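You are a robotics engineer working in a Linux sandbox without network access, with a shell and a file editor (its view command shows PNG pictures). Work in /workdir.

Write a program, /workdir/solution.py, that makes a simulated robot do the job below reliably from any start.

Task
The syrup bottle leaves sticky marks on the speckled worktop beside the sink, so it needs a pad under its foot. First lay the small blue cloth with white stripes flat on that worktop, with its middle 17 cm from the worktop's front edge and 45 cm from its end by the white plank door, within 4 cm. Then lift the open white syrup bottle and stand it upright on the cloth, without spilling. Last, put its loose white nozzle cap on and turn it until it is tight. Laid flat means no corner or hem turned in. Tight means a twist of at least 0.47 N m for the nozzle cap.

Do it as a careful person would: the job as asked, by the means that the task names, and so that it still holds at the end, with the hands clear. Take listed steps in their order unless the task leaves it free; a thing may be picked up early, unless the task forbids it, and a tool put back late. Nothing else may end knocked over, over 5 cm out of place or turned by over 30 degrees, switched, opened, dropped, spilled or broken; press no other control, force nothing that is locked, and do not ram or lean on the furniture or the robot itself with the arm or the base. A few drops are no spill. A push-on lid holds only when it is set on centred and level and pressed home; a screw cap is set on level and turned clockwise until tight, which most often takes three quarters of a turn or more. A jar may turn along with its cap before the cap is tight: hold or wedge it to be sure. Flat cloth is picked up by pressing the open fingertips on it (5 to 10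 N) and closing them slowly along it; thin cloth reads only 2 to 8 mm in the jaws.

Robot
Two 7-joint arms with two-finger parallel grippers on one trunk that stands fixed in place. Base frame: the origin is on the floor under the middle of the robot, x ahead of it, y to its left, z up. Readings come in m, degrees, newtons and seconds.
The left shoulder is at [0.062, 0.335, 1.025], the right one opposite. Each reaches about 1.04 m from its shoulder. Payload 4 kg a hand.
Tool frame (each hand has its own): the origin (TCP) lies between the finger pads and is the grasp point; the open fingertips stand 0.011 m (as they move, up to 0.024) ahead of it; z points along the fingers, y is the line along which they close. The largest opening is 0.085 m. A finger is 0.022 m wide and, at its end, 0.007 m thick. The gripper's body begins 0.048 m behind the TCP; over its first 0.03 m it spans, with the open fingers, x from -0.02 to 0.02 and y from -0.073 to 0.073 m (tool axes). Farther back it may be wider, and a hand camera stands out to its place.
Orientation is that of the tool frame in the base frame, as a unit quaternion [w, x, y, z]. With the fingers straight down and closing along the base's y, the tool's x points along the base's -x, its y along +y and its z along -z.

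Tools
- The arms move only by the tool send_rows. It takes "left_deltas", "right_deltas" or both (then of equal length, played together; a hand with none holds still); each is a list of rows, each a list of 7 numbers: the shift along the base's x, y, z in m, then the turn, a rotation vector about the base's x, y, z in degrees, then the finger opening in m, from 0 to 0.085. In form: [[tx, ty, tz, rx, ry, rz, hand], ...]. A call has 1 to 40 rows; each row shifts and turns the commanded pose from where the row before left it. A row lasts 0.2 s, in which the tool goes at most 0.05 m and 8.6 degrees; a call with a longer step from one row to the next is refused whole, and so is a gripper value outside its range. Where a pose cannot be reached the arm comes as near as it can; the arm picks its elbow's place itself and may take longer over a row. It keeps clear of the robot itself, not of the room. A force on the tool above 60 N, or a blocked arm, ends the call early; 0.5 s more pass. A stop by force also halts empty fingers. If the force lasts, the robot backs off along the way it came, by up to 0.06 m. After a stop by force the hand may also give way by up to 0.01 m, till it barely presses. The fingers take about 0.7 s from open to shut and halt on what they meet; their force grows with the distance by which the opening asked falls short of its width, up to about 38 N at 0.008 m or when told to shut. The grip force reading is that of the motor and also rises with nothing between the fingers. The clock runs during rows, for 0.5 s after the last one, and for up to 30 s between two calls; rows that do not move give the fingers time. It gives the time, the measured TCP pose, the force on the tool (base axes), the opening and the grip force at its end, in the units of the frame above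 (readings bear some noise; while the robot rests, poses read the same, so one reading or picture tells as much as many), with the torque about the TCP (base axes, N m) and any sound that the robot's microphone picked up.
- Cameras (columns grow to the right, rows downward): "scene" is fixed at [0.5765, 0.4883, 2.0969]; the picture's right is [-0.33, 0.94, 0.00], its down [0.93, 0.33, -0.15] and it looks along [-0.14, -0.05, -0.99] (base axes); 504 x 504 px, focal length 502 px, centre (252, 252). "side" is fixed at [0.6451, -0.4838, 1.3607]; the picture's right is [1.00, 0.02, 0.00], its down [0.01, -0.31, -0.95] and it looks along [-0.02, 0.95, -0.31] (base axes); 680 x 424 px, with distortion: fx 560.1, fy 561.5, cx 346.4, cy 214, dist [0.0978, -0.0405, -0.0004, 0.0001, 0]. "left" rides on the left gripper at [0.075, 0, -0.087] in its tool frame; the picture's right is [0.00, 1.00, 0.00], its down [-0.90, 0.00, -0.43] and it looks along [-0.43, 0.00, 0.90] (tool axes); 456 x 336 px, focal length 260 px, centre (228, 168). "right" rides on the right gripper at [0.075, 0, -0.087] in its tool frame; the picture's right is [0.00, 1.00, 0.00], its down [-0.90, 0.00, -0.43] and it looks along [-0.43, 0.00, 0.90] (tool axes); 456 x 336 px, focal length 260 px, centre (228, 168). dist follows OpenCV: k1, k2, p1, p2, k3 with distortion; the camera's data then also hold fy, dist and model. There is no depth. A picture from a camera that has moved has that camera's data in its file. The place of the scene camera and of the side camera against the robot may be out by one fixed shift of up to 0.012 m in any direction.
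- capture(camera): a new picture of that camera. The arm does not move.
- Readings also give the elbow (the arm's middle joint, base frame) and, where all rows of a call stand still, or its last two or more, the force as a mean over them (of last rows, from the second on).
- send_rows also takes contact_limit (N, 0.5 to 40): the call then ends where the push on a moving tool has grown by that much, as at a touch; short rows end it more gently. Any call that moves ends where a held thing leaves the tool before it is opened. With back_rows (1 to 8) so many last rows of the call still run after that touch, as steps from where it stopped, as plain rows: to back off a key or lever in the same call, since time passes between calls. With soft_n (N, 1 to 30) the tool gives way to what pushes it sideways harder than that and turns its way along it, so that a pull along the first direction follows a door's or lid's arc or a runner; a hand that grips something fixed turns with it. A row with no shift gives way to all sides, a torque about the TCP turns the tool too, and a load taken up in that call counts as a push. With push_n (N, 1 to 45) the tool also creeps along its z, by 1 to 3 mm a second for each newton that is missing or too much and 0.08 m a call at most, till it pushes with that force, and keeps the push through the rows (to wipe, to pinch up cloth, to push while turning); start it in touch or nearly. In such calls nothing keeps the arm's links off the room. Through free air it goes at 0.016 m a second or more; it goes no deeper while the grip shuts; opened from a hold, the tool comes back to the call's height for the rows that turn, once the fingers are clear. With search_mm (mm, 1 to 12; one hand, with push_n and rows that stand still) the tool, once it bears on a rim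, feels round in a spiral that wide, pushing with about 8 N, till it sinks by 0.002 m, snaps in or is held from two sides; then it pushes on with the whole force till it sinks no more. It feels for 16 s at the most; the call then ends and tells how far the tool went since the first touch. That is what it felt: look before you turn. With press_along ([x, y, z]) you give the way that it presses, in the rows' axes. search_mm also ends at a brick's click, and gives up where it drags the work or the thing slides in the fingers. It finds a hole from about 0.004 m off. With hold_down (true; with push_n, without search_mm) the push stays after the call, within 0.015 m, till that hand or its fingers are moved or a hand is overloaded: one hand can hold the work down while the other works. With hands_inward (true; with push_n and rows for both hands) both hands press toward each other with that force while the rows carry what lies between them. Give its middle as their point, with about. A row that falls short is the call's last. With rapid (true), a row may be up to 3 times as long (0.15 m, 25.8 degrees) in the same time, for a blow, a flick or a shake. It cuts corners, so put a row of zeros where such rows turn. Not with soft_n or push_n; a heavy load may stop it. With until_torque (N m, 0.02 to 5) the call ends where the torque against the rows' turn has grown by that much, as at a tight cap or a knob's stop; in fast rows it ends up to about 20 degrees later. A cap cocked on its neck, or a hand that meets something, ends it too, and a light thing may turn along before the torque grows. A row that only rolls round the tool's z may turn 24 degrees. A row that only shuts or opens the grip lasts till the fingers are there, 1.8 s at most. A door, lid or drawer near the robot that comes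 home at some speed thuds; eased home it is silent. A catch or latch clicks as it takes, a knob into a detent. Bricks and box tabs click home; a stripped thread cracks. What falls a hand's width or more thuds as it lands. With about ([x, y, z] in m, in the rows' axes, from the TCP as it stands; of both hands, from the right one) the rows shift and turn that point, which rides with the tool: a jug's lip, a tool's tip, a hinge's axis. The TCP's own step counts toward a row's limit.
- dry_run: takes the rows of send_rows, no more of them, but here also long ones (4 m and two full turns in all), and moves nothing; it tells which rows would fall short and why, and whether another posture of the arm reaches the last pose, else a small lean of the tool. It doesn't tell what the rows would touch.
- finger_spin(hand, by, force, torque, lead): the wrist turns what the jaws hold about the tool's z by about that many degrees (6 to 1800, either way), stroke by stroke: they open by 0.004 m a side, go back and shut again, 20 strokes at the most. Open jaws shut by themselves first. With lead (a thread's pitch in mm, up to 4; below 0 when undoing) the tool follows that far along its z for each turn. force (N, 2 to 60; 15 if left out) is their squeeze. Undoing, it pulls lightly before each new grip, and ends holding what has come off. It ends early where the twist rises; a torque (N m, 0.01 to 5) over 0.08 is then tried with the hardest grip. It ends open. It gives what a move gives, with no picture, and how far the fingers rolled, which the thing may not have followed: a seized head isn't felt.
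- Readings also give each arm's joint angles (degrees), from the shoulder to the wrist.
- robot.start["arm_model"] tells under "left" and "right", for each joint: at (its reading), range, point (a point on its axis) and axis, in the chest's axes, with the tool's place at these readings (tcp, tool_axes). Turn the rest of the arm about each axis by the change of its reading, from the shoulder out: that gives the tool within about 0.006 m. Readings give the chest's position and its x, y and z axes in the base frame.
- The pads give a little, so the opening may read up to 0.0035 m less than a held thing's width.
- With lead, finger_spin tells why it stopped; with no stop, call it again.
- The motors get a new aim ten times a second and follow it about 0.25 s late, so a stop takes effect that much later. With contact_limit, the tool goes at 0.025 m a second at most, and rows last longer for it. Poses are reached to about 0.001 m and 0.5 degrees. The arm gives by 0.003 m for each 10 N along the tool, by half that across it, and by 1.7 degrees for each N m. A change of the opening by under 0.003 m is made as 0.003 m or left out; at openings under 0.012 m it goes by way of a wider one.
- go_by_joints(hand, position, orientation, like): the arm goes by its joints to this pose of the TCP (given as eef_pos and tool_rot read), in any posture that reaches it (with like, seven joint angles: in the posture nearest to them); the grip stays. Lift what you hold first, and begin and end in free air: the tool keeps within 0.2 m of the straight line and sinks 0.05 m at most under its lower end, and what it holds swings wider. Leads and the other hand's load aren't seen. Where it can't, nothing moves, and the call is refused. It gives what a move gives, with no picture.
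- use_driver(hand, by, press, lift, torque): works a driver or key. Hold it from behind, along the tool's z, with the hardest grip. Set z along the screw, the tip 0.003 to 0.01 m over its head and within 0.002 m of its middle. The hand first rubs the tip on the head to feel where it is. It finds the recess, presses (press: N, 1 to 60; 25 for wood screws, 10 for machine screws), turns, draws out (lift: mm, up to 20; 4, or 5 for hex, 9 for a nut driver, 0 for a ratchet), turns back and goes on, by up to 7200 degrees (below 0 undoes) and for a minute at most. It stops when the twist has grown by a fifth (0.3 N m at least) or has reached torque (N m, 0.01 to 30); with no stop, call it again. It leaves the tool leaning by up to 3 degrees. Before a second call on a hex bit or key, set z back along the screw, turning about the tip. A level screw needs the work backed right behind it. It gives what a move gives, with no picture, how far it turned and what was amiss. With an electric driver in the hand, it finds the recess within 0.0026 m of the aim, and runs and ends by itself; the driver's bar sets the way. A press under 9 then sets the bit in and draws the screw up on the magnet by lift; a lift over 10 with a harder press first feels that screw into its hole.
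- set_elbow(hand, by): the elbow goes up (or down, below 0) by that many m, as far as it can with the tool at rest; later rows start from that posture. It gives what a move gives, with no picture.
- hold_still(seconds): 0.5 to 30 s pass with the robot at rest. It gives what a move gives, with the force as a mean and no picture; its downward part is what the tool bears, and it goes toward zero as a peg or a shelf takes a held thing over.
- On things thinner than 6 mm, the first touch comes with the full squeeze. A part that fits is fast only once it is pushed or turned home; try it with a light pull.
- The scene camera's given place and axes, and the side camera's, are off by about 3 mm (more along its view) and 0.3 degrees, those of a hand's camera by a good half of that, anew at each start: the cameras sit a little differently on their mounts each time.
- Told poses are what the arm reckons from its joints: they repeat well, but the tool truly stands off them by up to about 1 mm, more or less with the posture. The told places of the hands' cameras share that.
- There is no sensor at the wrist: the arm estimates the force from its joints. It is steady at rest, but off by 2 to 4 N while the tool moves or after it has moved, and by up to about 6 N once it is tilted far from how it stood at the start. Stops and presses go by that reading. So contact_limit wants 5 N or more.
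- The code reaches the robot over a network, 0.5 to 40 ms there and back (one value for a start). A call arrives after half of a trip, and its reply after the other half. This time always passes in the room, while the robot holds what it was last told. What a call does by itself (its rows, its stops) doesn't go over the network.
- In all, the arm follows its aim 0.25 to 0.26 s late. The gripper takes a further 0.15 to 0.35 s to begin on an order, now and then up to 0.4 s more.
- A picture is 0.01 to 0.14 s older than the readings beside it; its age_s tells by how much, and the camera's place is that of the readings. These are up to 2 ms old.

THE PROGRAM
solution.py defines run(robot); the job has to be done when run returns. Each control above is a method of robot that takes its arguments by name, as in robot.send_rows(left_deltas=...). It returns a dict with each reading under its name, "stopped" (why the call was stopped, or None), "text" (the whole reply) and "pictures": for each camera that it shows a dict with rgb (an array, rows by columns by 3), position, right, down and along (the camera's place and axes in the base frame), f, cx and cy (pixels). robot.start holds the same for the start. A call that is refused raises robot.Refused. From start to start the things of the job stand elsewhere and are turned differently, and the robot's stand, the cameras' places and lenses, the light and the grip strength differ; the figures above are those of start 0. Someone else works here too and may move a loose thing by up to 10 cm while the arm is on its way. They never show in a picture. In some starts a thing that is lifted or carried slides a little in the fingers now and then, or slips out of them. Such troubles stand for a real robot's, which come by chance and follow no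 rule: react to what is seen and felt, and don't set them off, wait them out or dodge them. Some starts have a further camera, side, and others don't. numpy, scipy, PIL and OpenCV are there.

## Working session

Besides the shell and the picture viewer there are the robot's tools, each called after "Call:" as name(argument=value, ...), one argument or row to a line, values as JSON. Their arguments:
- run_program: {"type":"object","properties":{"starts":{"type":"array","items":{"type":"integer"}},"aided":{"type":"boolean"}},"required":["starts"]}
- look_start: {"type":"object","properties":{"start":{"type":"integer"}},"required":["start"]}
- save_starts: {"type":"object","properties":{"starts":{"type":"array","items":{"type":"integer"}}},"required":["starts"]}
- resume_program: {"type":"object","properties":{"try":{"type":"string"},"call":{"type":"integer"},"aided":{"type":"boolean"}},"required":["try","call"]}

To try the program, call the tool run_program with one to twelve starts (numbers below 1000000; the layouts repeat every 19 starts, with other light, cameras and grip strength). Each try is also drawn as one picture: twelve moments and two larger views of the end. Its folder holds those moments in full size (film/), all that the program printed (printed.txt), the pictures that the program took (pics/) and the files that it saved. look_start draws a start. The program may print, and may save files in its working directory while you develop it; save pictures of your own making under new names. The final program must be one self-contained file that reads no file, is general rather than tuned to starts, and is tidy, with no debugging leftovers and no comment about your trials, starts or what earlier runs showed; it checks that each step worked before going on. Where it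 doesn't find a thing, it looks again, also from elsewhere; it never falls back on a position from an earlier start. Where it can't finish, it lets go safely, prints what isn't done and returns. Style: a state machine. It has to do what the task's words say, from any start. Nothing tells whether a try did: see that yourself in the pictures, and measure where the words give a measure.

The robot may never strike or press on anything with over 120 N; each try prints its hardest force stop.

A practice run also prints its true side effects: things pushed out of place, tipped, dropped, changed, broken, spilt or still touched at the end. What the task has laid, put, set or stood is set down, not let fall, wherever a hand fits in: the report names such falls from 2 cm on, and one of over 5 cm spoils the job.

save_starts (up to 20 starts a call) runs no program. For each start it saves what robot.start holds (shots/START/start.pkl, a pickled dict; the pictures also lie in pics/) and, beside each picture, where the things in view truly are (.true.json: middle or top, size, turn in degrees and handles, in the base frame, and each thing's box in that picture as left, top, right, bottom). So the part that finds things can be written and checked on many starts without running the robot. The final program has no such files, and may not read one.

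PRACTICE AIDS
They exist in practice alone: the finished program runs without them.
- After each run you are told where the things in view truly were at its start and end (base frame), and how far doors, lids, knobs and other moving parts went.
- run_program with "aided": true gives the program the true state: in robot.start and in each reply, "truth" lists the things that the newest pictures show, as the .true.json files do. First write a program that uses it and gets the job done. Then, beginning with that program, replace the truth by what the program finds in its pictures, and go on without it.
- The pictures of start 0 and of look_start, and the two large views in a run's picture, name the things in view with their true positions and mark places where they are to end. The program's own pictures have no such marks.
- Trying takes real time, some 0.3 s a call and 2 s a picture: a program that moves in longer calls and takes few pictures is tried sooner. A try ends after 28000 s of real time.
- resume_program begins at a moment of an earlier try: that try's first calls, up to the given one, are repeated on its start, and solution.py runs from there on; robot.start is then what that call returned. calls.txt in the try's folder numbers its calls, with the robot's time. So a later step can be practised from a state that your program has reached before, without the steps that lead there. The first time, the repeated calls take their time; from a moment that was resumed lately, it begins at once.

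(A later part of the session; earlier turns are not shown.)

```bash
cd /workdir/dev && sed -n 331,800p p5_job.py
```

```text
            self.right_way_back.insert(0, arm.position)
            self.make_sure(scene.bottle.capped or shows_mouth(self.left.look(), scene.bottle, self.floor), scene.bottle)
            arm.move(position, heading, self.HOLDING_TILT, step=step)
        if not arm.close_on(2 * BOTTLE_HALF_AXES[1] - 0.003):
            raise Setback("the right hand did not close on the bottle")
        self.seating_tries = 0
        return State.TIGHTEN if scene.bottle.capped else State.FEEL_RIM

    def rim_height(self):
        """The TCP's height when the held cap stands on the rim of the neck."""
        return self.floor + CLOTH_THICKNESS + BOTTLE_HEIGHT + self.CAP_HANG

    def feel_rim(self):
        """Touch the rim with the cap well off centre, which tells its height even if the cap has slid in the fingers."""
        arm, scene, heading = self.left, self.scene, self.capping_heading()
        scene.locate_bottle(heading)
        arm.travel(at(scene.bottle.middle + 0.006 * unit(heading), self.rim_height() + 0.02), heading)
        scene.expect_cap_on()
        if not arm.feel_down(self.rim_height() - SEATING_DEPTH, 0.0, step=0.002) or not arm.grips(CAP_WIDTH):
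            raise Setback("the cap did not meet the neck")
        self.rim_touch = arm.position[2]
        return State.SET_CAP_ON

    def set_cap_on(self):
        """Lower the cap level over the neck; where it catches on the rim, feel round with it till it sinks."""
        arm, scene, heading = self.left, self.scene, self.capping_heading()
        above, seated = at(scene.bottle.middle, self.rim_touch + 0.003), self.rim_touch - 0.7 * SEATING_DEPTH
        arm.move(at(arm.position, above[2]))
        arm.move(above, heading)
        arm.settle(above, heading)
        arm.feel_down(self.rim_touch, 1.5 * SEATING_DEPTH, step=0.002)
        if abs(self.rim_touch - arm.position[2]) < 0.002:
            arm.stay(5, push_n=6, search_mm=5)
        elif arm.position[2] > seated:
            arm.feel_down(self.rim_touch - SEATING_DEPTH, 0.005, step=0.002)
        if not arm.grips(CAP_WIDTH):
            raise Setback("the cap has slipped out")
        if arm.position[2] > seated:
            self.seating_tries += 1
            if self.seating_tries > 1:
                raise Setback("the cap does not go over the neck")
            return State.FEEL_RIM
        scene.bottle = scene.bottle._replace(middle=arm.position[:2], capped=True)
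        return State.TIGHTEN

    def grip_seated_cap(self):
        arm, scene = self.left, self.scene
        self.load = Load.NOTHING
        arm.set_opening(CAP_WIDTH + 0.012)
        sunk = SEATING_DEPTH + min(self.cap_turn / 360, 1) * THREAD_PITCH_MM / 1000
        arm.travel(at(scene.bottle.middle, self.rim_height() - sunk), self.capping_heading())
        if not arm.close_on(CAP_WIDTH):
            raise Setback("the fingers did not close on the cap")

    def feel_twist(self):
        """Turn the cap on in small steps; returns the highest twist that both hands felt."""
        arm = self.left
        if not arm.close_on(CAP_WIDTH):
            raise Setback("the fingers lost the cap")
        arm.stay(3)
        at_rest, highest = arm.twist - self.right.twist, 0.0
        for _ in range(12):
            arm.send([[0, 0, 0, 0, 0, -1.5, SHUT]] + 2 * [[0, 0, 0, 0, 0, 0, SHUT]])
            highest = max(highest, (arm.twist - self.right.twist - at_rest) / 2)
            if highest > 1.35 * TIGHT_TWIST:
                break
        return highest

    def tighten(self):
        self.grip_seated_cap()
        self.left.stay(3, push_n=5)
        self.cap_turn += self.left.spin(720, force=20, torque=1.3 * TIGHT_TWIST, lead=THREAD_PITCH_MM)
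        twist = self.feel_twist()
        turns_freely = twist < TIGHT_TWIST / 2
        missed_thread = turns_freely and self.cap_turn > 700
        cocked = not turns_freely and self.cap_turn < 150
        if missed_thread or cocked:
            return State.UNDO_CAP
        # A twist without much to spare has to be felt twice.
        enough = TIGHT_TWIST if self.cap_tight else 1.15 * TIGHT_TWIST
        self.cap_tight = twist > TIGHT_TWIST
        return State.LET_GO if twist > enough else State.TIGHTEN

    # ---- the end

    def free_right_hand(self):
        if self.right_way_back:
            self.right.set_opening(WIDE_OPEN)
        while self.right_way_back:
            self.right.move(self.right_way_back[0], step=0.015)
            self.right_way_back.pop(0)
        if distance(self.right.position, self.RIGHT_HAND_PARK[0]) > 0.05:
            self.right.move_by_joints(*self.RIGHT_HAND_PARK)

    def let_go(self):
        self.left.let_go()
        self.free_right_hand()
        return State.FINAL_CHECK

    def final_check(self):
        self.scene.locate_bottle()
        if not self.scene.bottle.capped:
            return State.FIND_THINGS
        self.check_cloth()
        return State.DONE

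    # ---- putting things right

    def clear_bottle(self):
        self.bottle_aside = first(self.scene.places_for_bottle(), "free place for the bottle")
        return State.GRIP_BOTTLE

    def clear_cap(self):
        if not self.take_upright_cap():
            return State.CLEAR_BOTTLE
        self.put_cap_aside()
        return State.FIND_THINGS

    def skirt_grip(self, xy, heading, tilt):
        """The pose in which the pads, near their tips, hold the skirt of a toppled cap."""
        skirt = at(xy, self.floor + TOPPLED_SKIRT_HEIGHT + CLOTH_THICKNESS)
        return skirt - 0.009 * attitude(heading, tilt)[:, 2], heading, tilt

    def can_tip_up(self, xy, lying):
        pose = self.skirt_grip(xy, lying, self.TIPPING_TILTS[0])
        return abs(wrapped(lying - self.left.outward(xy), 360)) < 45 and self.scene.has_room(*pose)

    def stand_cap_up(self):
        """Take the toppled cap aslant from its nozzle's side, and tip the hand back till the cap stands."""
        arm, scene = self.left, self.scene
        if not self.can_tip_up(*scene.cap):
            return State.TURN_TOPPLED_CAP
        before, after = self.TIPPING_TILTS
        poses = (self.skirt_grip(place, arm.outward(place) + turn, after)
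                 for place in scene.places_for_cap() for turn in (-90, 90, -45, 45, 0))
        standing = first((pose for pose in poses if self.room_to_put_cap(*pose)), "room to stand the cap up")
        self.close_on_cap(*self.skirt_grip(*scene.cap, before))
        arm.unwind()
        self.put_cap_down(*standing)
        arm.unwind()
        return State.FIND_THINGS

    def turn_toppled_cap(self):
        """Lay the toppled cap down where it can be tipped up, its nozzle towards the shoulder."""
        arm, scene = self.left, self.scene
        middle, lying = scene.cap
        flips = sorted((0, 180), key=lambda flip: abs(wrapped(lying + flip - arm.outward(middle), 360)))
        for flip, tilt in ((flip, tilt) for tilt in (0, 15, 30) for flip in flips):
            if scene.has_room(*self.skirt_grip(middle, lying + flip, tilt)):
                break
        else:
            return State.CLEAR_BOTTLE
        ways = ((place, arm.outward(place) + turn) for place in scene.places_for_cap() for turn in (-25, 25))
        # Once let go, the cap may roll a little.
        poses = (self.skirt_grip(place, way + flip, tilt) for place, way in ways
                 if all(self.can_tip_up(place + shift * unit(way), way + roll)
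                        for shift in (-0.015, 0.015) for roll in (-15, 15)))
        laid = first((pose for pose in poses if self.room_to_put_cap(*pose)), "room to turn the cap")
        self.close_on_cap(*self.skirt_grip(middle, lying + flip, tilt))
        self.put_cap_down(*laid)
        arm.unwind()
        return State.FIND_THINGS

    def undo_cap(self):
        """Take off a cap that has not found its thread, so that it can be set on afresh."""
        arm = self.left
        arm.spin(-min(self.cap_turn, 360) - 90, force=40, lead=-THREAD_PITCH_MM)
        self.cap_turn, self.cap_tight = 0, False
        if not arm.grips(CAP_WIDTH):
            self.grip_seated_cap()
        arm.move(arm.position + [0, 0, 2 * SEATING_DEPTH], step=0.004, contact_limit=3 * Arm.TOUCH)
        self.load = Load.CAP
        self.scene.bottle = self.scene.bottle._replace(capped=False)
        return State.RECOVER

    def free_hands(self):
        """Stand down what the left hand holds, and take both hands clear."""
        arm = self.left
        arm.set_opening(arm.asked_opening)
        if arm.opening < 0.004:
            self.load = Load.NOTHING
        if self.load is Load.BOTTLE:
            self.stand_bottle()
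        if self.load is Load.NOTHING:
            arm.set_opening(max(arm.asked_opening, AJAR))
        with suppress(Setback):
            arm.rise()
        self.free_right_hand()
        arm.unwind()
        if self.load is Load.CAP:
            self.put_cap_aside()
        arm.set_opening(WIDE_OPEN)

    def recover(self):
        self.free_hands()
        return State.FIND_THINGS if self.scene.worktop else State.MEASURE_WORKTOP


def run(robot):
    Job(robot).run()
```

```bash
cd /workdir/dev && cat p2_vision.py
```

```text
# ---------------------------------------------------------------- vision

Cloth = namedtuple("Cloth", "middle yaw whole flat")
Bottle = namedtuple("Bottle", "middle yaw capped", defaults=[False])
# The middle of the skirt and, for a toppled cap, the heading from its nozzle to its skirt.
Cap = namedtuple("Cap", "middle lying", defaults=[None])

CIRCLE = unit(np.arange(0, 360, 5)).T


def blurred(image, sigma):
    return cv2.GaussianBlur(image.astype(np.float32), (0, 0), sigma)


def ramp(values, low, high):
    return np.clip((values - low) / (high - low), 0, 1).astype(np.float32)


def mean_under(kernel, plan):
    return cv2.filter2D(plan.astype(np.float32), -1, kernel / kernel.sum(), borderType=cv2.BORDER_CONSTANT)


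class Grid:
    """A square raster on a level plane; rows run along x, columns along y."""

    def __init__(self, middle, half_side, cell):
        self.cell = cell
        self.half = int(round(half_side / cell))
        self.middle = np.array(middle[:2], float)
        steps = np.arange(-self.half, self.half + 1) * cell
        self.xy = self.middle + np.stack(np.meshgrid(steps, steps, indexing="ij"), -1)

    def place(self, row, column):
        return self.middle + (np.array([row, column], float).T - self.half) * self.cell

    def ring_mean(self, plan, inner, outer):
        """The mean of plan over a ring about each cell."""
        steps = np.arange(-int(outer / self.cell) - 2, int(outer / self.cell) + 3) * self.cell
        radius = np.hypot(*np.meshgrid(steps, steps))
        kernel = ramp(radius - outer, self.cell / 2, -self.cell / 2)
        if inner > 0:
            kernel *= ramp(radius - inner, -self.cell / 2, self.cell / 2)
        return mean_under(kernel, plan)

    def peak(self, score, within=np.inf):
        """The place and height of the highest score within a distance of the middle."""
        score = np.where(np.linalg.norm(self.xy - self.middle, axis=-1) < within, score, -np.inf)
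        row, column = np.unravel_index(np.argmax(score), score.shape)
        return self.place(row, column), float(score[row, column])

    def peaks(self, score, least, apart, count=4):
        """The places of the highest scores, the best first."""
        score, found = score.copy(), []
        while len(found) < count and score.max() > least:
            found.append(self.peak(score)[0])
            score[np.linalg.norm(self.xy - found[-1], axis=-1) < apart] = -np.inf
        return found


class View:
    """A hand camera's picture, its colours taken relative to the grey of the worktop."""

    def __init__(self, picture, tool_position, tool_axes, opening, mount_error):
        self.origin = np.array(picture["position"], float) + tool_axes @ mount_error
        self.axes = np.array([picture["right"], picture["down"], picture["along"]], float)
        self.focal, self.centre = picture["f"], np.array([picture["cx"], picture["cy"]]) - 0.5
        rgb = np.asarray(picture["rgb"], np.float32)
        self.clear = self._beside_fingers(rgb.shape[:2], tool_position, tool_axes, opening)
        self.unhidden = np.ones_like(self.clear)

        green = rgb[..., 1]
        lit = (self.clear > 0) & (green > 0.5 * np.percentile(green, 75))
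        self.light = green / np.median(green[lit])
        colour = np.log(blurred(rgb, 1.0) + 8)
        red, blue = colour[..., 0] - colour[..., 1], colour[..., 2] - colour[..., 1]
        red, blue = red - np.median(red[lit]), blue - np.median(blue[lit])
        self.red = ramp(red, 0.05, 0.45)
        # Where the cloth has soaked up syrup, its blue turns purple.
        blue_or_purple = np.maximum(np.minimum(blue, -red), blue - np.maximum(red, 0) - 0.15)
        self.blue = blue_or_purple * ramp(blurred(self.light, 1.0), 0.1, 0.2) * self.clear
        # The white plastic is a shade more violet than the worktop, its sheen and the steel sink.
        self.plastic = (ramp(blue + red, 0.015, 0.04) * ramp(blue - red, -0.04, -0.005) * ramp(red, -0.05, -0.02)
                        * ramp(blurred(self.light, 1.0), 0.15, 0.3) * self.clear)

    def _beside_fingers(self, shape, tool_position, tool_axes, opening):
        clear = np.ones(shape, np.float32)
        inner, tip = opening / 2, finger_reach(opening)
        pad = [(x, inner + y, tip + z) for x in (-0.013, 0.013) for y in (-0.002, 0.012) for z in (0.002, -0.04)]
        link = [(x, y, z) for x in (-0.021, 0.021)
                for y, z in ((inner - 0.003, tip - 0.03), (inner + 0.022, tip - 0.03), (0.075, -0.05), (0.02, -0.06))]
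        for side in (-1, 1):
            for part in (pad, link):
                pixels = self.project(tool_position + np.array(part) * [1, side, 1] @ tool_axes.T)
                cv2.fillConvexPoly(clear, cv2.convexHull(pixels.astype(np.int32)), 0.0)
        return clear

    def hide(self, bottle, floor):
        """Leave the bottle out of the search for other things."""
        if bottle is not None:
            oval = bottle.middle + turned(CIRCLE * (BOTTLE_HALF_AXES + 0.002), bottle.yaw)
            neck = bottle.middle + CIRCLE * (CAP_RADIUS + 0.002)
            levels = ((oval, 0.0), (oval, SHOULDER_HEIGHT), (neck, BOTTLE_HEIGHT))
            pixels = self.project(np.array([at(xy, floor + z) for outline, z in levels for xy in outline]))
            cv2.fillConvexPoly(self.unhidden, cv2.convexHull(np.clip(pixels, -5000, 5000).astype(np.int32)), 0.0)
        self.plastic *= self.unhidden
        return self

    def project(self, points):
        local = (points - self.origin) @ self.axes.T
        return (self.centre + self.focal * local[..., :2] / np.maximum(local[..., 2:], 1e-3)).astype(np.float32)

    def sample(self, image, xy, z):
        """The picture's values at an array of places on the level plane z; 0 outside the picture."""
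        points = np.concatenate([xy, np.full(xy.shape[:-1] + (1,), z)], -1)
        return cv2.remap(image, self.project(points), None, cv2.INTER_LINEAR)


class Worktop:
    """The worktop, by its height and the corner where its front edge meets its end by the door."""

    def __init__(self, corner, inward, height):
        self.corner, self.height = corner, height
        self.axes = np.array([unit(inward), unit(inward - 90)])

    def place(self, from_front, from_end):
        return self.corner + np.array([from_front, from_end]) @ self.axes

    def holds(self, xy):
        local = (xy - self.corner) @ self.axes.T
        return np.all((local > 0) & (local < [WORKTOP_DEPTH, WORKTOP_LENGTH]), axis=-1)

    def gap_to_walls(self, points):
        """The least distance from the points to the walls behind the worktop and at its end."""
        from_front, from_end = self.axes @ (points[:, :2] - self.corner).T
        return min(WORKTOP_DEPTH - from_front.max(), from_end.min())

    def gap_overhead(self, point):
        """The distance from a point to the shelf and the wall cupboard."""
        local = at(self.axes @ (point[:2] - self.corner), point[2] - self.height)
        return np.linalg.norm(np.maximum(OVERHEAD_CORNERS - local, 0), axis=1).min()

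    def grid(self, cell):
        return Grid(self.place(WORKTOP_DEPTH / 2, WORKTOP_LENGTH / 2), 0.42, cell)


def find_height(first, second):
    """The height at which the speckle agrees in two views from the same attitude, or None."""
    grid = Grid((first.origin + second.origin) / 2 + 0.2 * first.axes[2], 0.15, 0.002)
    speckles = [np.clip(blurred(view.light, 0.8) - blurred(view.light, 2.5), -0.05, 0.05)
                * cv2.erode(view.clear, np.ones((9, 9))) for view in (first, second)]

    def agreement(z):
        a, b = first.sample(speckles[0], grid.xy, z), second.sample(speckles[1], grid.xy, z)
        return (a * b).sum() / (np.sqrt((a * a).sum() * (b * b).sum()) + 1e-9)

    height = max(USUAL_WORKTOP_HEIGHT + np.arange(-0.1, 0.1, 0.001), key=agreement)
    return float(height) if agreement(height) > 0.3 else None


def find_worktop(views, height):
    """Fit the front edge and the end as two square lines between bright worktop and the dark beyond."""
    grid = Grid(np.mean([view.origin for view in views], axis=0), 0.55, 0.003)
    points = []
    for view in views:
        light = blurred(np.log(np.maximum(view.sample(view.light, grid.xy, height), 0) + 0.15), 1.0)
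        clear = cv2.erode(view.sample(view.clear, grid.xy, height), np.ones((9, 9))) > 0.99
        slope = np.stack(np.gradient(light), -1)
        steep = clear & (np.linalg.norm(slope, axis=-1) > 0.04)
        points.append(np.hstack([grid.xy[steep], slope[steep]]))
    points = np.vstack(points)

    def best_line(inward):
        """The outermost long step up in brightness along inward: its offset and strength."""
        bins = np.arange(-1.5, 1.5, 0.002)
        steps = np.histogram(points[:, :2] @ unit(inward), bins, weights=points[:, 2:] @ unit(inward))[0]
        steps = np.convolve(steps, [1, 2, 3, 2, 1], "same") / 3 * grid.cell
        return bins[np.argmax(steps)] + 0.001, steps.max()

    inward = max(np.arange(-20, 20.1, 0.25), key=lambda a: best_line(a)[1] + best_line(a - 90)[1])
    (front, front_strength), (end, end_strength) = best_line(inward), best_line(inward - 90)
    if min(front_strength, end_strength) < 0.06:
        return None
    return Worktop(front * unit(inward) + end * unit(inward - 90), inward, height)


def find_cloth(view, worktop):
    """The blue patch on the worktop, or None."""
    grid = worktop.grid(0.0015)
    blue = view.sample(view.blue, grid.xy, worktop.height) * worktop.holds(grid.xy)
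    count, labels = cv2.connectedComponents(cv2.dilate((blue > 0.15).astype(np.uint8), np.ones((27, 27), np.uint8)))
    areas = np.bincount(labels[blue > 0.15], minlength=count) * grid.cell ** 2
    if areas.max() < 0.1 * CLOTH_SIDE ** 2:
        return None
    # The thin hem beyond the outer stripe shows only faintly.
    faint = (blue > 0.035) & (blue > 0.4 * cv2.dilate(blue, np.ones((5, 5))))
    hull = cv2.convexHull(grid.xy[faint & (labels == areas.argmax())].astype(np.float32))
    box = cv2.minAreaRect(hull)
    middle, corners = np.array(box[0]), cv2.boxPoints(box).astype(float)
    around = middle + (hull.reshape(1, -1, 2) - middle) * 1.1
    whole = view.sample(view.clear, around, worktop.height).min() > 0.99
    in_sight = view.sample(view.unhidden, (middle + 0.85 * (corners - middle))[None], worktop.height)[0] > 0.5
    corner_gaps = np.array([-cv2.pointPolygonTest(hull, tuple(corner), True) for corner in corners])
    flat = min(box[1]) > 0.82 * CLOTH_SIDE and np.all(corner_gaps[in_sight] < 0.027)
    return Cloth(middle, box[2], bool(whole), bool(flat))


def shows_cloth(view, cloth, floor):
    """Whether the blue in a close view lies just where the cloth is thought to be."""
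    grid = Grid(cloth.middle, 0.12, 0.003)
    blue = view.sample(view.blue, grid.xy, floor) > 0.15
    beyond_hem = np.abs(turned(grid.xy - cloth.middle, -cloth.yaw)).max(axis=-1) - CLOTH_SIDE / 2
    inside = (beyond_hem < -0.005) & (view.sample(view.clear, grid.xy, floor) > 0.99)
    return blue[inside].sum() > 0.5 * inside.sum() and blue[beyond_hem > 0.015].sum() < 0.05 * inside.sum()


def shows_cap(view, cap, floor):
    """Whether a close view shows plastic where the cap's skirt is thought to be."""
    return view.sample(view.plastic, Grid(cap.middle, 0.015, 0.001).xy, floor + SKIRT_HEIGHT).mean() > 0.18


def shows_mouth(view, bottle, floor):
    """Whether a close view shows the bottle's mouth where it is thought to be."""
    mouth = fit_mouth(view, bottle.middle, floor + BOTTLE_HEIGHT, 0.02)
    return mouth is not None and distance(mouth, bottle.middle) < 0.008


def spot(views, worktop, likeness, height, apart):
    """The places on the worktop where the views agree best on a thing, the best first."""
    grid = worktop.grid(0.003)
    total = weight = 0.0
    for view in views:
        seen = grid.ring_mean(view.sample(view.clear, grid.xy, worktop.height + height), 0, 0.02) ** 2
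        total, weight = total + seen * likeness(view, grid, worktop.height), weight + seen
    return grid.peaks(total / np.maximum(weight, 0.7) * worktop.holds(grid.xy), 0.2, apart)


def bottle_likeness(view, grid, floor):
    """High where a patch of plastic as large as the shoulder shows, the more so about a dark mouth."""
    shoulder = grid.ring_mean(view.sample(view.plastic, grid.xy, floor + SHOULDER_HEIGHT), 0.012, 0.03)
    light = view.sample(view.light + 1 - view.clear, grid.xy, floor + BOTTLE_HEIGHT)
    mouth = ramp(grid.ring_mean(light, 0.014, 0.022) - grid.ring_mean(light, 0, 0.01), 0, 0.6)
    return shoulder * (1 + mouth) / 2


def cap_likeness(view, grid, floor):
    """High where a lone patch of plastic as large as the cap shows."""
    plastic = view.sample(view.plastic, grid.xy, floor + SKIRT_HEIGHT)
    return grid.ring_mean(plastic, 0, CAP_RADIUS) - 2 * grid.ring_mean(plastic, 0.026, 0.045)


def fit_mouth(view, near, top, within):
    """The middle of the bottle's dark mouth seen from above, or None."""
    grid = Grid(near, within + 0.03, 0.001)
    light = view.sample(view.light + 1 - view.clear, grid.xy, top)
    inside, around = grid.ring_mean(light, 0, 0.011), grid.ring_mean(light, 0.0125, 0.02)
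    plastic = grid.ring_mean(view.sample(view.plastic, grid.xy, top), 0.014, 0.02)
    middle, strength = grid.peak((around - inside) / (around + 0.1) * plastic, within)
    if strength < 0.2:
        return None
    grid = Grid(middle, 0.02, 0.0002)
    light = np.sqrt(view.sample(view.light, grid.xy, top))
    rim = grid.ring_mean(light, NECK_RADIUS - 0.001, NECK_RADIUS + 0.0003)
    return grid.peak(rim - grid.ring_mean(light, NECK_RADIUS - 0.0028, NECK_RADIUS - 0.0015), 0.005)[0]


def fit_arc(view, near, top, within, least):
    """The middle of the cap's top seen from above, by the dark red arc on the white plastic, or None."""
    grid = Grid(near, within + 0.03, 0.0005)
    inner, outer = ARC_RADIUS - 0.0008, ARC_RADIUS + 0.0008

    def arc(grid):
        light = np.log(np.maximum(view.sample(view.light + 1 - view.clear, grid.xy, top), 0) + 0.1)
        dark_red = view.sample(view.red, grid.xy, top) - light
        beside = np.maximum(grid.ring_mean(dark_red, outer + 0.001, outer + 0.003),
                            grid.ring_mean(dark_red, inner - 0.003, inner - 0.001))
        return grid.ring_mean(dark_red, inner, outer) - beside

    plastic = view.sample(view.plastic, grid.xy, top)
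    white = np.minimum(grid.ring_mean(plastic, 0, 0.008), grid.ring_mean(plastic, 0.0135, CAP_RADIUS - 0.0005))
    middle, strength = grid.peak(white * arc(grid), within)
    if strength < least:
        return None
    grid = Grid(middle, 0.02, 0.0002)
    return grid.peak(arc(grid), 0.003)[0]


def fit_oval(view, middle, floor, capped):
    """The upright bottle about this middle, by its oval shoulder, or None."""
    if middle is None:
        return None
    yaws = np.arange(-90, 90, 1.0)

    def on_oval(image, growth):
        ovals = np.array([turned(CIRCLE * (BOTTLE_HALF_AXES + growth), yaw) for yaw in yaws])
        return view.sample(image, middle + ovals, floor + SHOULDER_HEIGHT)

    seen = on_oval(view.clear, 0.004)
    plastic = np.mean([on_oval(view.plastic, -gap) - on_oval(view.plastic, gap) for gap in (0.002, 0.004)], axis=0)
    edge = np.minimum(np.abs(on_oval(view.light, -0.001) - on_oval(view.light, 0.001)), 0.25)
    fit = ((plastic + 2 * edge) * seen).mean(axis=1)
    return Bottle(middle, float(yaws[fit.argmax()]), capped) if fit.max() > 0.3 else None


def fit_open_bottle(view, near, floor, within):
    return fit_oval(view, fit_mouth(view, near, floor + BOTTLE_HEIGHT, within), floor, False)


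def fit_capped_bottle(view, near, floor, within):
    top = floor + BOTTLE_HEIGHT - SEATING_DEPTH + SKIRT_HEIGHT
    return fit_oval(view, fit_arc(view, near, top, within, 0.18), floor, True)


def fit_standing_cap(view, near, floor, within):
    """The upright cap seen from above, as a lone white disc with at least a trace of the arc, or None."""
    grid = Grid(near, within + 0.05, 0.001)
    rough, strength = grid.peak(cap_likeness(view, grid, floor), within)
    middle = fit_arc(view, rough, floor + SKIRT_HEIGHT, 0.005, 0.02) if strength > 0.45 else None
    return None if middle is None else Cap(middle)


def fit_toppled_cap(view, near, floor, within):
    """The cap on its side seen from above, by the outline of its skirt and nozzle, or None."""
    grid = Grid(near, within + 0.06, 0.001)
    plastic = view.sample(view.plastic, grid.xy, floor + CAP_RADIUS)
    offsets = Grid((0, 0), 0.056, grid.cell).xy

    def fit(heading):
        along, across = np.moveaxis(turned(offsets, -heading), -1, 0)
        skirt = ramp(np.maximum(np.abs(along + 0.002) - 0.011, np.abs(across) - CAP_RADIUS), 0.0005, -0.0005)
        cone = np.abs(across) - np.interp(along, [-0.047, -0.013], [0.003, 0.0095])
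        nozzle = ramp(np.maximum(np.abs(along + 0.03) - 0.017, cone), 0.0005, -0.0005)
        whole = np.maximum(skirt, nozzle)
        border = cv2.dilate(whole, cv2.getStructuringElement(cv2.MORPH_ELLIPSE, (13, 13))) - whole
        inside = np.sqrt(np.maximum(mean_under(skirt, plastic) * mean_under(nozzle, plastic), 0))
        middle, strength = grid.peak(inside - mean_under(border, plastic), within)
        return strength, heading, middle

    rough = max(map(fit, range(0, 360, 20)))[1]
    strength, heading, middle = max(map(fit, range(rough - 12, rough + 13, 3)))
    return Cap(middle, float(heading)) if strength > 0.6 else None


def fit_cap(view, near, floor, within):
    return fit_toppled_cap(view, near, floor, within) or fit_standing_cap(view, near, floor, within)
```

```bash
cd /workdir/dev && cat hook.py x_faults.py x_set2.py b2.sh brief.sh build.sh vis.py logs.py; ls /workdir/runs | tail -20
```

```text
# ======== development hook
import builtins, pickle, time, traceback
_LOG = open('log.txt', 'w')
_DATA = []
_J = {}
def print(*a, **k):
    t = _J['job'].left.rig.reading['time_s'] if 'job' in _J else 0
    builtins.print(f'[{t:6.1f}]', *a, **k, file=_LOG, flush=True)
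np.set_printoptions(precision=4, suppress=True, linewidth=200)
def _truth(rep):
    for x in rep.get('truth') or []:
        if x['name'] in ('dish cloth', 'syrup bottle', 'nozzle cap', 'left counter worktop'):
            _J.setdefault('truth', {})[x['name']] = x
def _look(self):
    rep = self.rig.robot.capture(camera=self.side); _truth(rep)
    pic = rep['pictures'][self.side]
    _DATA.append(dict(tag=_J.get('state'), cam=self.side, pic=pic, truth=dict(_J.get('truth', {})), err=self.mount_error.copy(),
                      state={k: v for k, v in self.rig.reading.items() if k not in ('pictures', 'truth', 'text', 'arm_model')}))
    tr = _J.get('truth')
    if tr: print('   look', len(_DATA) - 1, {k.split()[-1]: (v['centre'], v.get('yaw'), v.get('tilt')) for k, v in tr.items() if 'centre' in v})
    return View(pic, self.position, self.axes, self.opening, self.mount_error)
Arm.look = _look
_call = Rig.call
def _logcall(self, control, **kw):
    rep = _call(self, control, **kw)
    ex = [k[:110] for k in rep['text'].split('\n') if not k.startswith(('left_', 'right_', 'chest', 'time', 'left joints allow', 'right joints allow', 'hardest press')) and 'changed by as much' not in k]
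    if ex: print('   !', control, ex)
    if control in ('finger_spin', 'go_by_joints') and kw['hand'] == 'left': print('   look joints', control, np.round(rep['left_joint angles']).tolist())
    q = np.abs(rep['left_joint angles'])
    if q[5] > 113 or q[4] > 150 or q[6] > 168: print('   !joints', np.round(rep['left_joint angles']).astype(int).tolist())
    return rep
Rig.call = _logcall
_fd = Arm.feel_down
def _feel(self, expected, beyond, **k):
    r = _fd(self, expected, beyond, **k); print('   touch', r, round((self.position[2] - expected) * 1000, 1)); return r
Arm.feel_down = _feel
_ft = Job.feel_twist
def _twist(self):
    seq = []; snd = self.left.send
    def s2(*a, **k):
        r = snd(*a, **k); seq.append((round(self.left.twist, 2), round(self.right.twist, 2))); return r
    self.left.send = s2
    try: r = _ft(self)
    finally: del self.left.send
    print('   look twists', seq[2:], 'grip', self.left._read('grasp_force'), self.right._read('grasp_force'))
    print('   twist', round(r, 2), 'in', len(seq) - 3); return r
Job.feel_twist = _twist
def _short(x):
    return None if x is None else [np.round(v, 4).tolist() if isinstance(v, np.ndarray) else (round(v) if isinstance(v, float) else v) for v in x]
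def _wrap(name):
    f = getattr(Job, name)
    def g(self):
        _J['state'] = name; s = self.scene
        print(name.upper(), '| look#', len(_DATA), 'cloth', _short(s.cloth), 'bottle', _short(s.bottle), 'cap', _short(s.cap), 'floor', s.worktop and round(s.floor, 4), 'w', self.left.opening)
        return f(self)
    setattr(Job, name, g)
for _s in State:
    if _s is not State.DONE: _wrap(_s.name.lower())
def run(robot):
    _truth(robot.start)
    job = _J['job'] = Job(robot)
    try: job.run(); print('goal', job.scene.worktop and job.scene.goal, 'err', job.left.mount_error)
    except Exception: print(traceback.format_exc()); raise
    finally: pickle.dump(_DATA, open('log.pkl', 'wb'))

# ======== fault injection (development only)
LAYOUT = {(0.512,0.603):10,(0.562,0.62):11,(0.56,0.611):12,(0.481,0.534):13,(0.653,0.513):14,(0.527,0.683):15,(0.552,0.544):16,(0.644,0.506):17,(0.587,0.564):18,(0.631,0.625):0,(0.455,0.571):1,(0.636,0.721):2,(0.483,0.594):7,(0.51,0.546):8}
def once_after(cls, name, fn, when=lambda: True, times=1):
    f = getattr(cls, name); left = [times]
    def g(self, *a, **k):
        r = f(self, *a, **k)
        if left[0] > 0 and when():
            left[0] -= 1; print('INJECT after', name); r2 = fn(r)
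            if r2 is not None: return r2
        return r
    setattr(cls, name, g)
def st(*names): return lambda: _J.get('state') in names
def shift(job, what, d):
    def fn(r):
        t = getattr(job.scene, what); setattr(job.scene, what, t._replace(middle=t.middle + np.array(d)))
    return fn
def prelude(job, cap=None, bottle=None, cloth=None):
    s = job.scene
    job.measure_worktop(); job.find_things(); job.feel_worktop(); job.check_cloth()
    if cap is not None:
        p = cap(s); job.take_upright_cap(); job.put_cap_down(at(p, job.floor + job.CAP_HANG), job.left.outward(p), 0)
    if bottle is not None:
        job.bottle_aside = bottle(s); job.grip_bottle(); job.carry_bottle(); job.bottle_aside = None
    if cloth is not None:
        d = np.array(cloth); touch = s.cloth.middle + 0.033 * unit(heading_of(d)); h = job.left.outward(touch)
        job.slide = Slide(touch, d, h, job.left.tilt_to_reach(at(touch + d, job.floor + 0.1), h, 0)); job.slide_cloth()
    job.left.rise(1.2); job.scene = Scene(job.left); job.height_felt = False; job.left.safe_height = 1.2
    print('PRELUDE DONE')
def drop(job):
    def fn(r):
        job.left.set_opening(0.05); job.left.set_opening(SHUT); raise Setback('injected slip')
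    return fn
def run(robot):
    _truth(robot.start)
    job = _J['job'] = Job(robot)
    c = _J['truth']['syrup bottle']['centre'][:2]
    lay = LAYOUT[min(LAYOUT, key=lambda k: distance(k, c))]
    try:
        SCENARIO[lay](job)
        job.run()
    except Exception: print(traceback.format_exc()); raise
    finally: pickle.dump(_DATA, open('log.pkl', 'wb'))
def drop_at(job, z, tilt=0):
    def fn(r):
        job.left.move(at(job.left.position, job.floor + z), job.left.angles[0], tilt)
        return drop(job)(r)
    return lambda job_: once_after(Job, 'grip_cap', fn)
SCENARIO = {
 10: lambda job: drop_at(job, 0.16)(job),
 11: lambda job: drop_at(job, 0.10, 30)(job),
 12: lambda job: drop_at(job, 0.20, 10)(job),
 13: lambda job: once_after(Job, 'feel_rim', drop(job)),
 15: lambda job: once_after(Job, 'tighten', lambda r: State.UNDO_CAP),
 16: lambda job: once_after(Job, 'feel_rim', drop(job)),
 17: lambda job: once_after(Job, 'hold_bottle', drop(job)),
 1: lambda job: (prelude(job, cloth=(0.095, -0.03)), drop_at(job, 0.13, -20)(job)),
}
#!/bin/bash
# digest from the first INJECT on
./brief.sh "$1" ${2:-100} | sed 's/^MEAS.*GRIP_CAP;INJECT/INJECT/; s/MEAS;FIND;FEEL;t [0-9.]*;CH;SLIDE_CLOTH;t [-0-9.]*;CH;GRIP_B;CARRY_B;//; s/LET_GO;FINAL_CHECK;//; s/5 (left hand): it sank and bears again, or is held from two sides; //g; s/goal \[.*//; s/\[went[^;]*;//g; s/the left hand did not get through/NOGO/g; s/left hand out of reach, approached as far as the arm can/OOR/g; s/STAND_CAP_UP/STAND/g; s/TURN_TOPPLED_CAP/TURN/g; s/is no longer where it was/moved/g' | cut -c1-${3:-1100}
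#!/bin/bash
for d in /workdir/runs/$1; do echo "== $(basename $d)"; grep -v '   look ' $d/log.txt | sed 's/ | look#.*//; s/\[ *[0-9.]*\] *//; s/the commanded pose.*//; s/stopped in row//; s/the left tool went since the first touch/went/; s/stopped: the twist at the wrist rose to the torque asked for/rose/; s/MEASURE_WORKTOP/MEAS/;s/FIND_THINGS/FIND/;s/FEEL_WORKTOP/FEEL/;s/CHOOSE_STEP/CH/;s/_BOTTLE/_B/;s/touch True/t/;s/! finger_spin//;s/! send_rows//;s/fingers rolled: //;s/strokes: //' | tr -d "'" | cut -c1-${2:-130} | tr '\n' ';'; echo; done
#!/bin/bash
cd /workdir/dev
cat p1_head.py p2_vision.py p3_arm.py p4_plan.py p5_job.py > core.py
if [ "$1" = final ]; then cp core.py ../solution.py; else cat core.py hook.py $@ > ../solution.py; fi
python3 -m py_compile ../solution.py && rm -rf ../__pycache__
exec(open('/workdir/dev/p1_head.py').read()+open('/workdir/dev/p2_vision.py').read())
from logs import *
np.set_printoptions(precision=1,suppress=True,linewidth=170)
def mk(e):
    s=e['state']; h=e['cam']; w,x,y,z=s[h+'_tool_rot']
    return View(e['pic'],np.array(s[h+'_eef_pos']),Rotation.from_quat([x,y,z,w]).as_matrix(),s[h+'_gripper_width'],np.zeros(3))
def get(log,tag): return [e for e in log if e['tag']==tag]
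def T(e,k): return np.array(e['truth'][k]['centre'][:2])
CL,BO,CA='dish cloth','syrup bottle','nozzle cap'
def mm(v): return None if v is None else (np.array(v)*1000).round(1).tolist()
def truetop(log):
    t=log[0]['truth']['left counter worktop']['top']; return Worktop(np.array([t[0]-0.298,t[1]+0.348]),0,0.91)
def mk2(e):
    s=e['state']; h=e['cam']; w,x,y,z=s[h+'_tool_rot']; M=Rotation.from_quat([x,y,z,w]).as_matrix()
    return View(e['pic'],np.array(s[h+'_eef_pos']),M,s[h+'_gripper_width'],e.get('err',np.zeros(3)))
def marked(e,v,p,z):
    im=np.asarray(e['pic']['rgb']).copy()
    if p is not None: cv2.circle(im,tuple(int(a) for a in v.project(at(p,z))),4,(0,255,0),1)
    return im
import pickle,glob,numpy as np,cv2
def load(pat='0*'):
    out={}
    for f in sorted(glob.glob(f'/workdir/runs/{pat}/log.pkl')):
        out[f.split('/')[-2]]=pickle.load(open(f,'rb'))
    return out
def sheet(ims,cols,out='/tmp/m.png',scale=1.0):
    ims=[cv2.resize(i,None,fx=scale,fy=scale,interpolation=cv2.INTER_AREA if scale<1 else cv2.INTER_CUBIC) for i in ims]
    ims=[i if i.ndim==3 else np.dstack([i]*3) for i in ims]
    h=max(i.shape[0] for i in ims); w=max(i.shape[1] for i in ims)
    M=np.zeros((h*((len(ims)+cols-1)//cols),w*cols,3),np.uint8)
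    for k,i in enumerate(ims): M[(k//cols)*h:(k//cols)*h+i.shape[0],(k%cols)*w:(k%cols)*w+i.shape[1]]=np.clip(i,0,255)
    cv2.imwrite(out,M[:,:,::-1])
028_start209
028_start210
028_start211
029_start0
029_start10
029_start11
029_start12
029_start13
029_start14
029_start15
029_start16
029_start17
030_start1
030_start10
030_start11
030_start12
030_start13
030_start15
030_start16
030_start17
```

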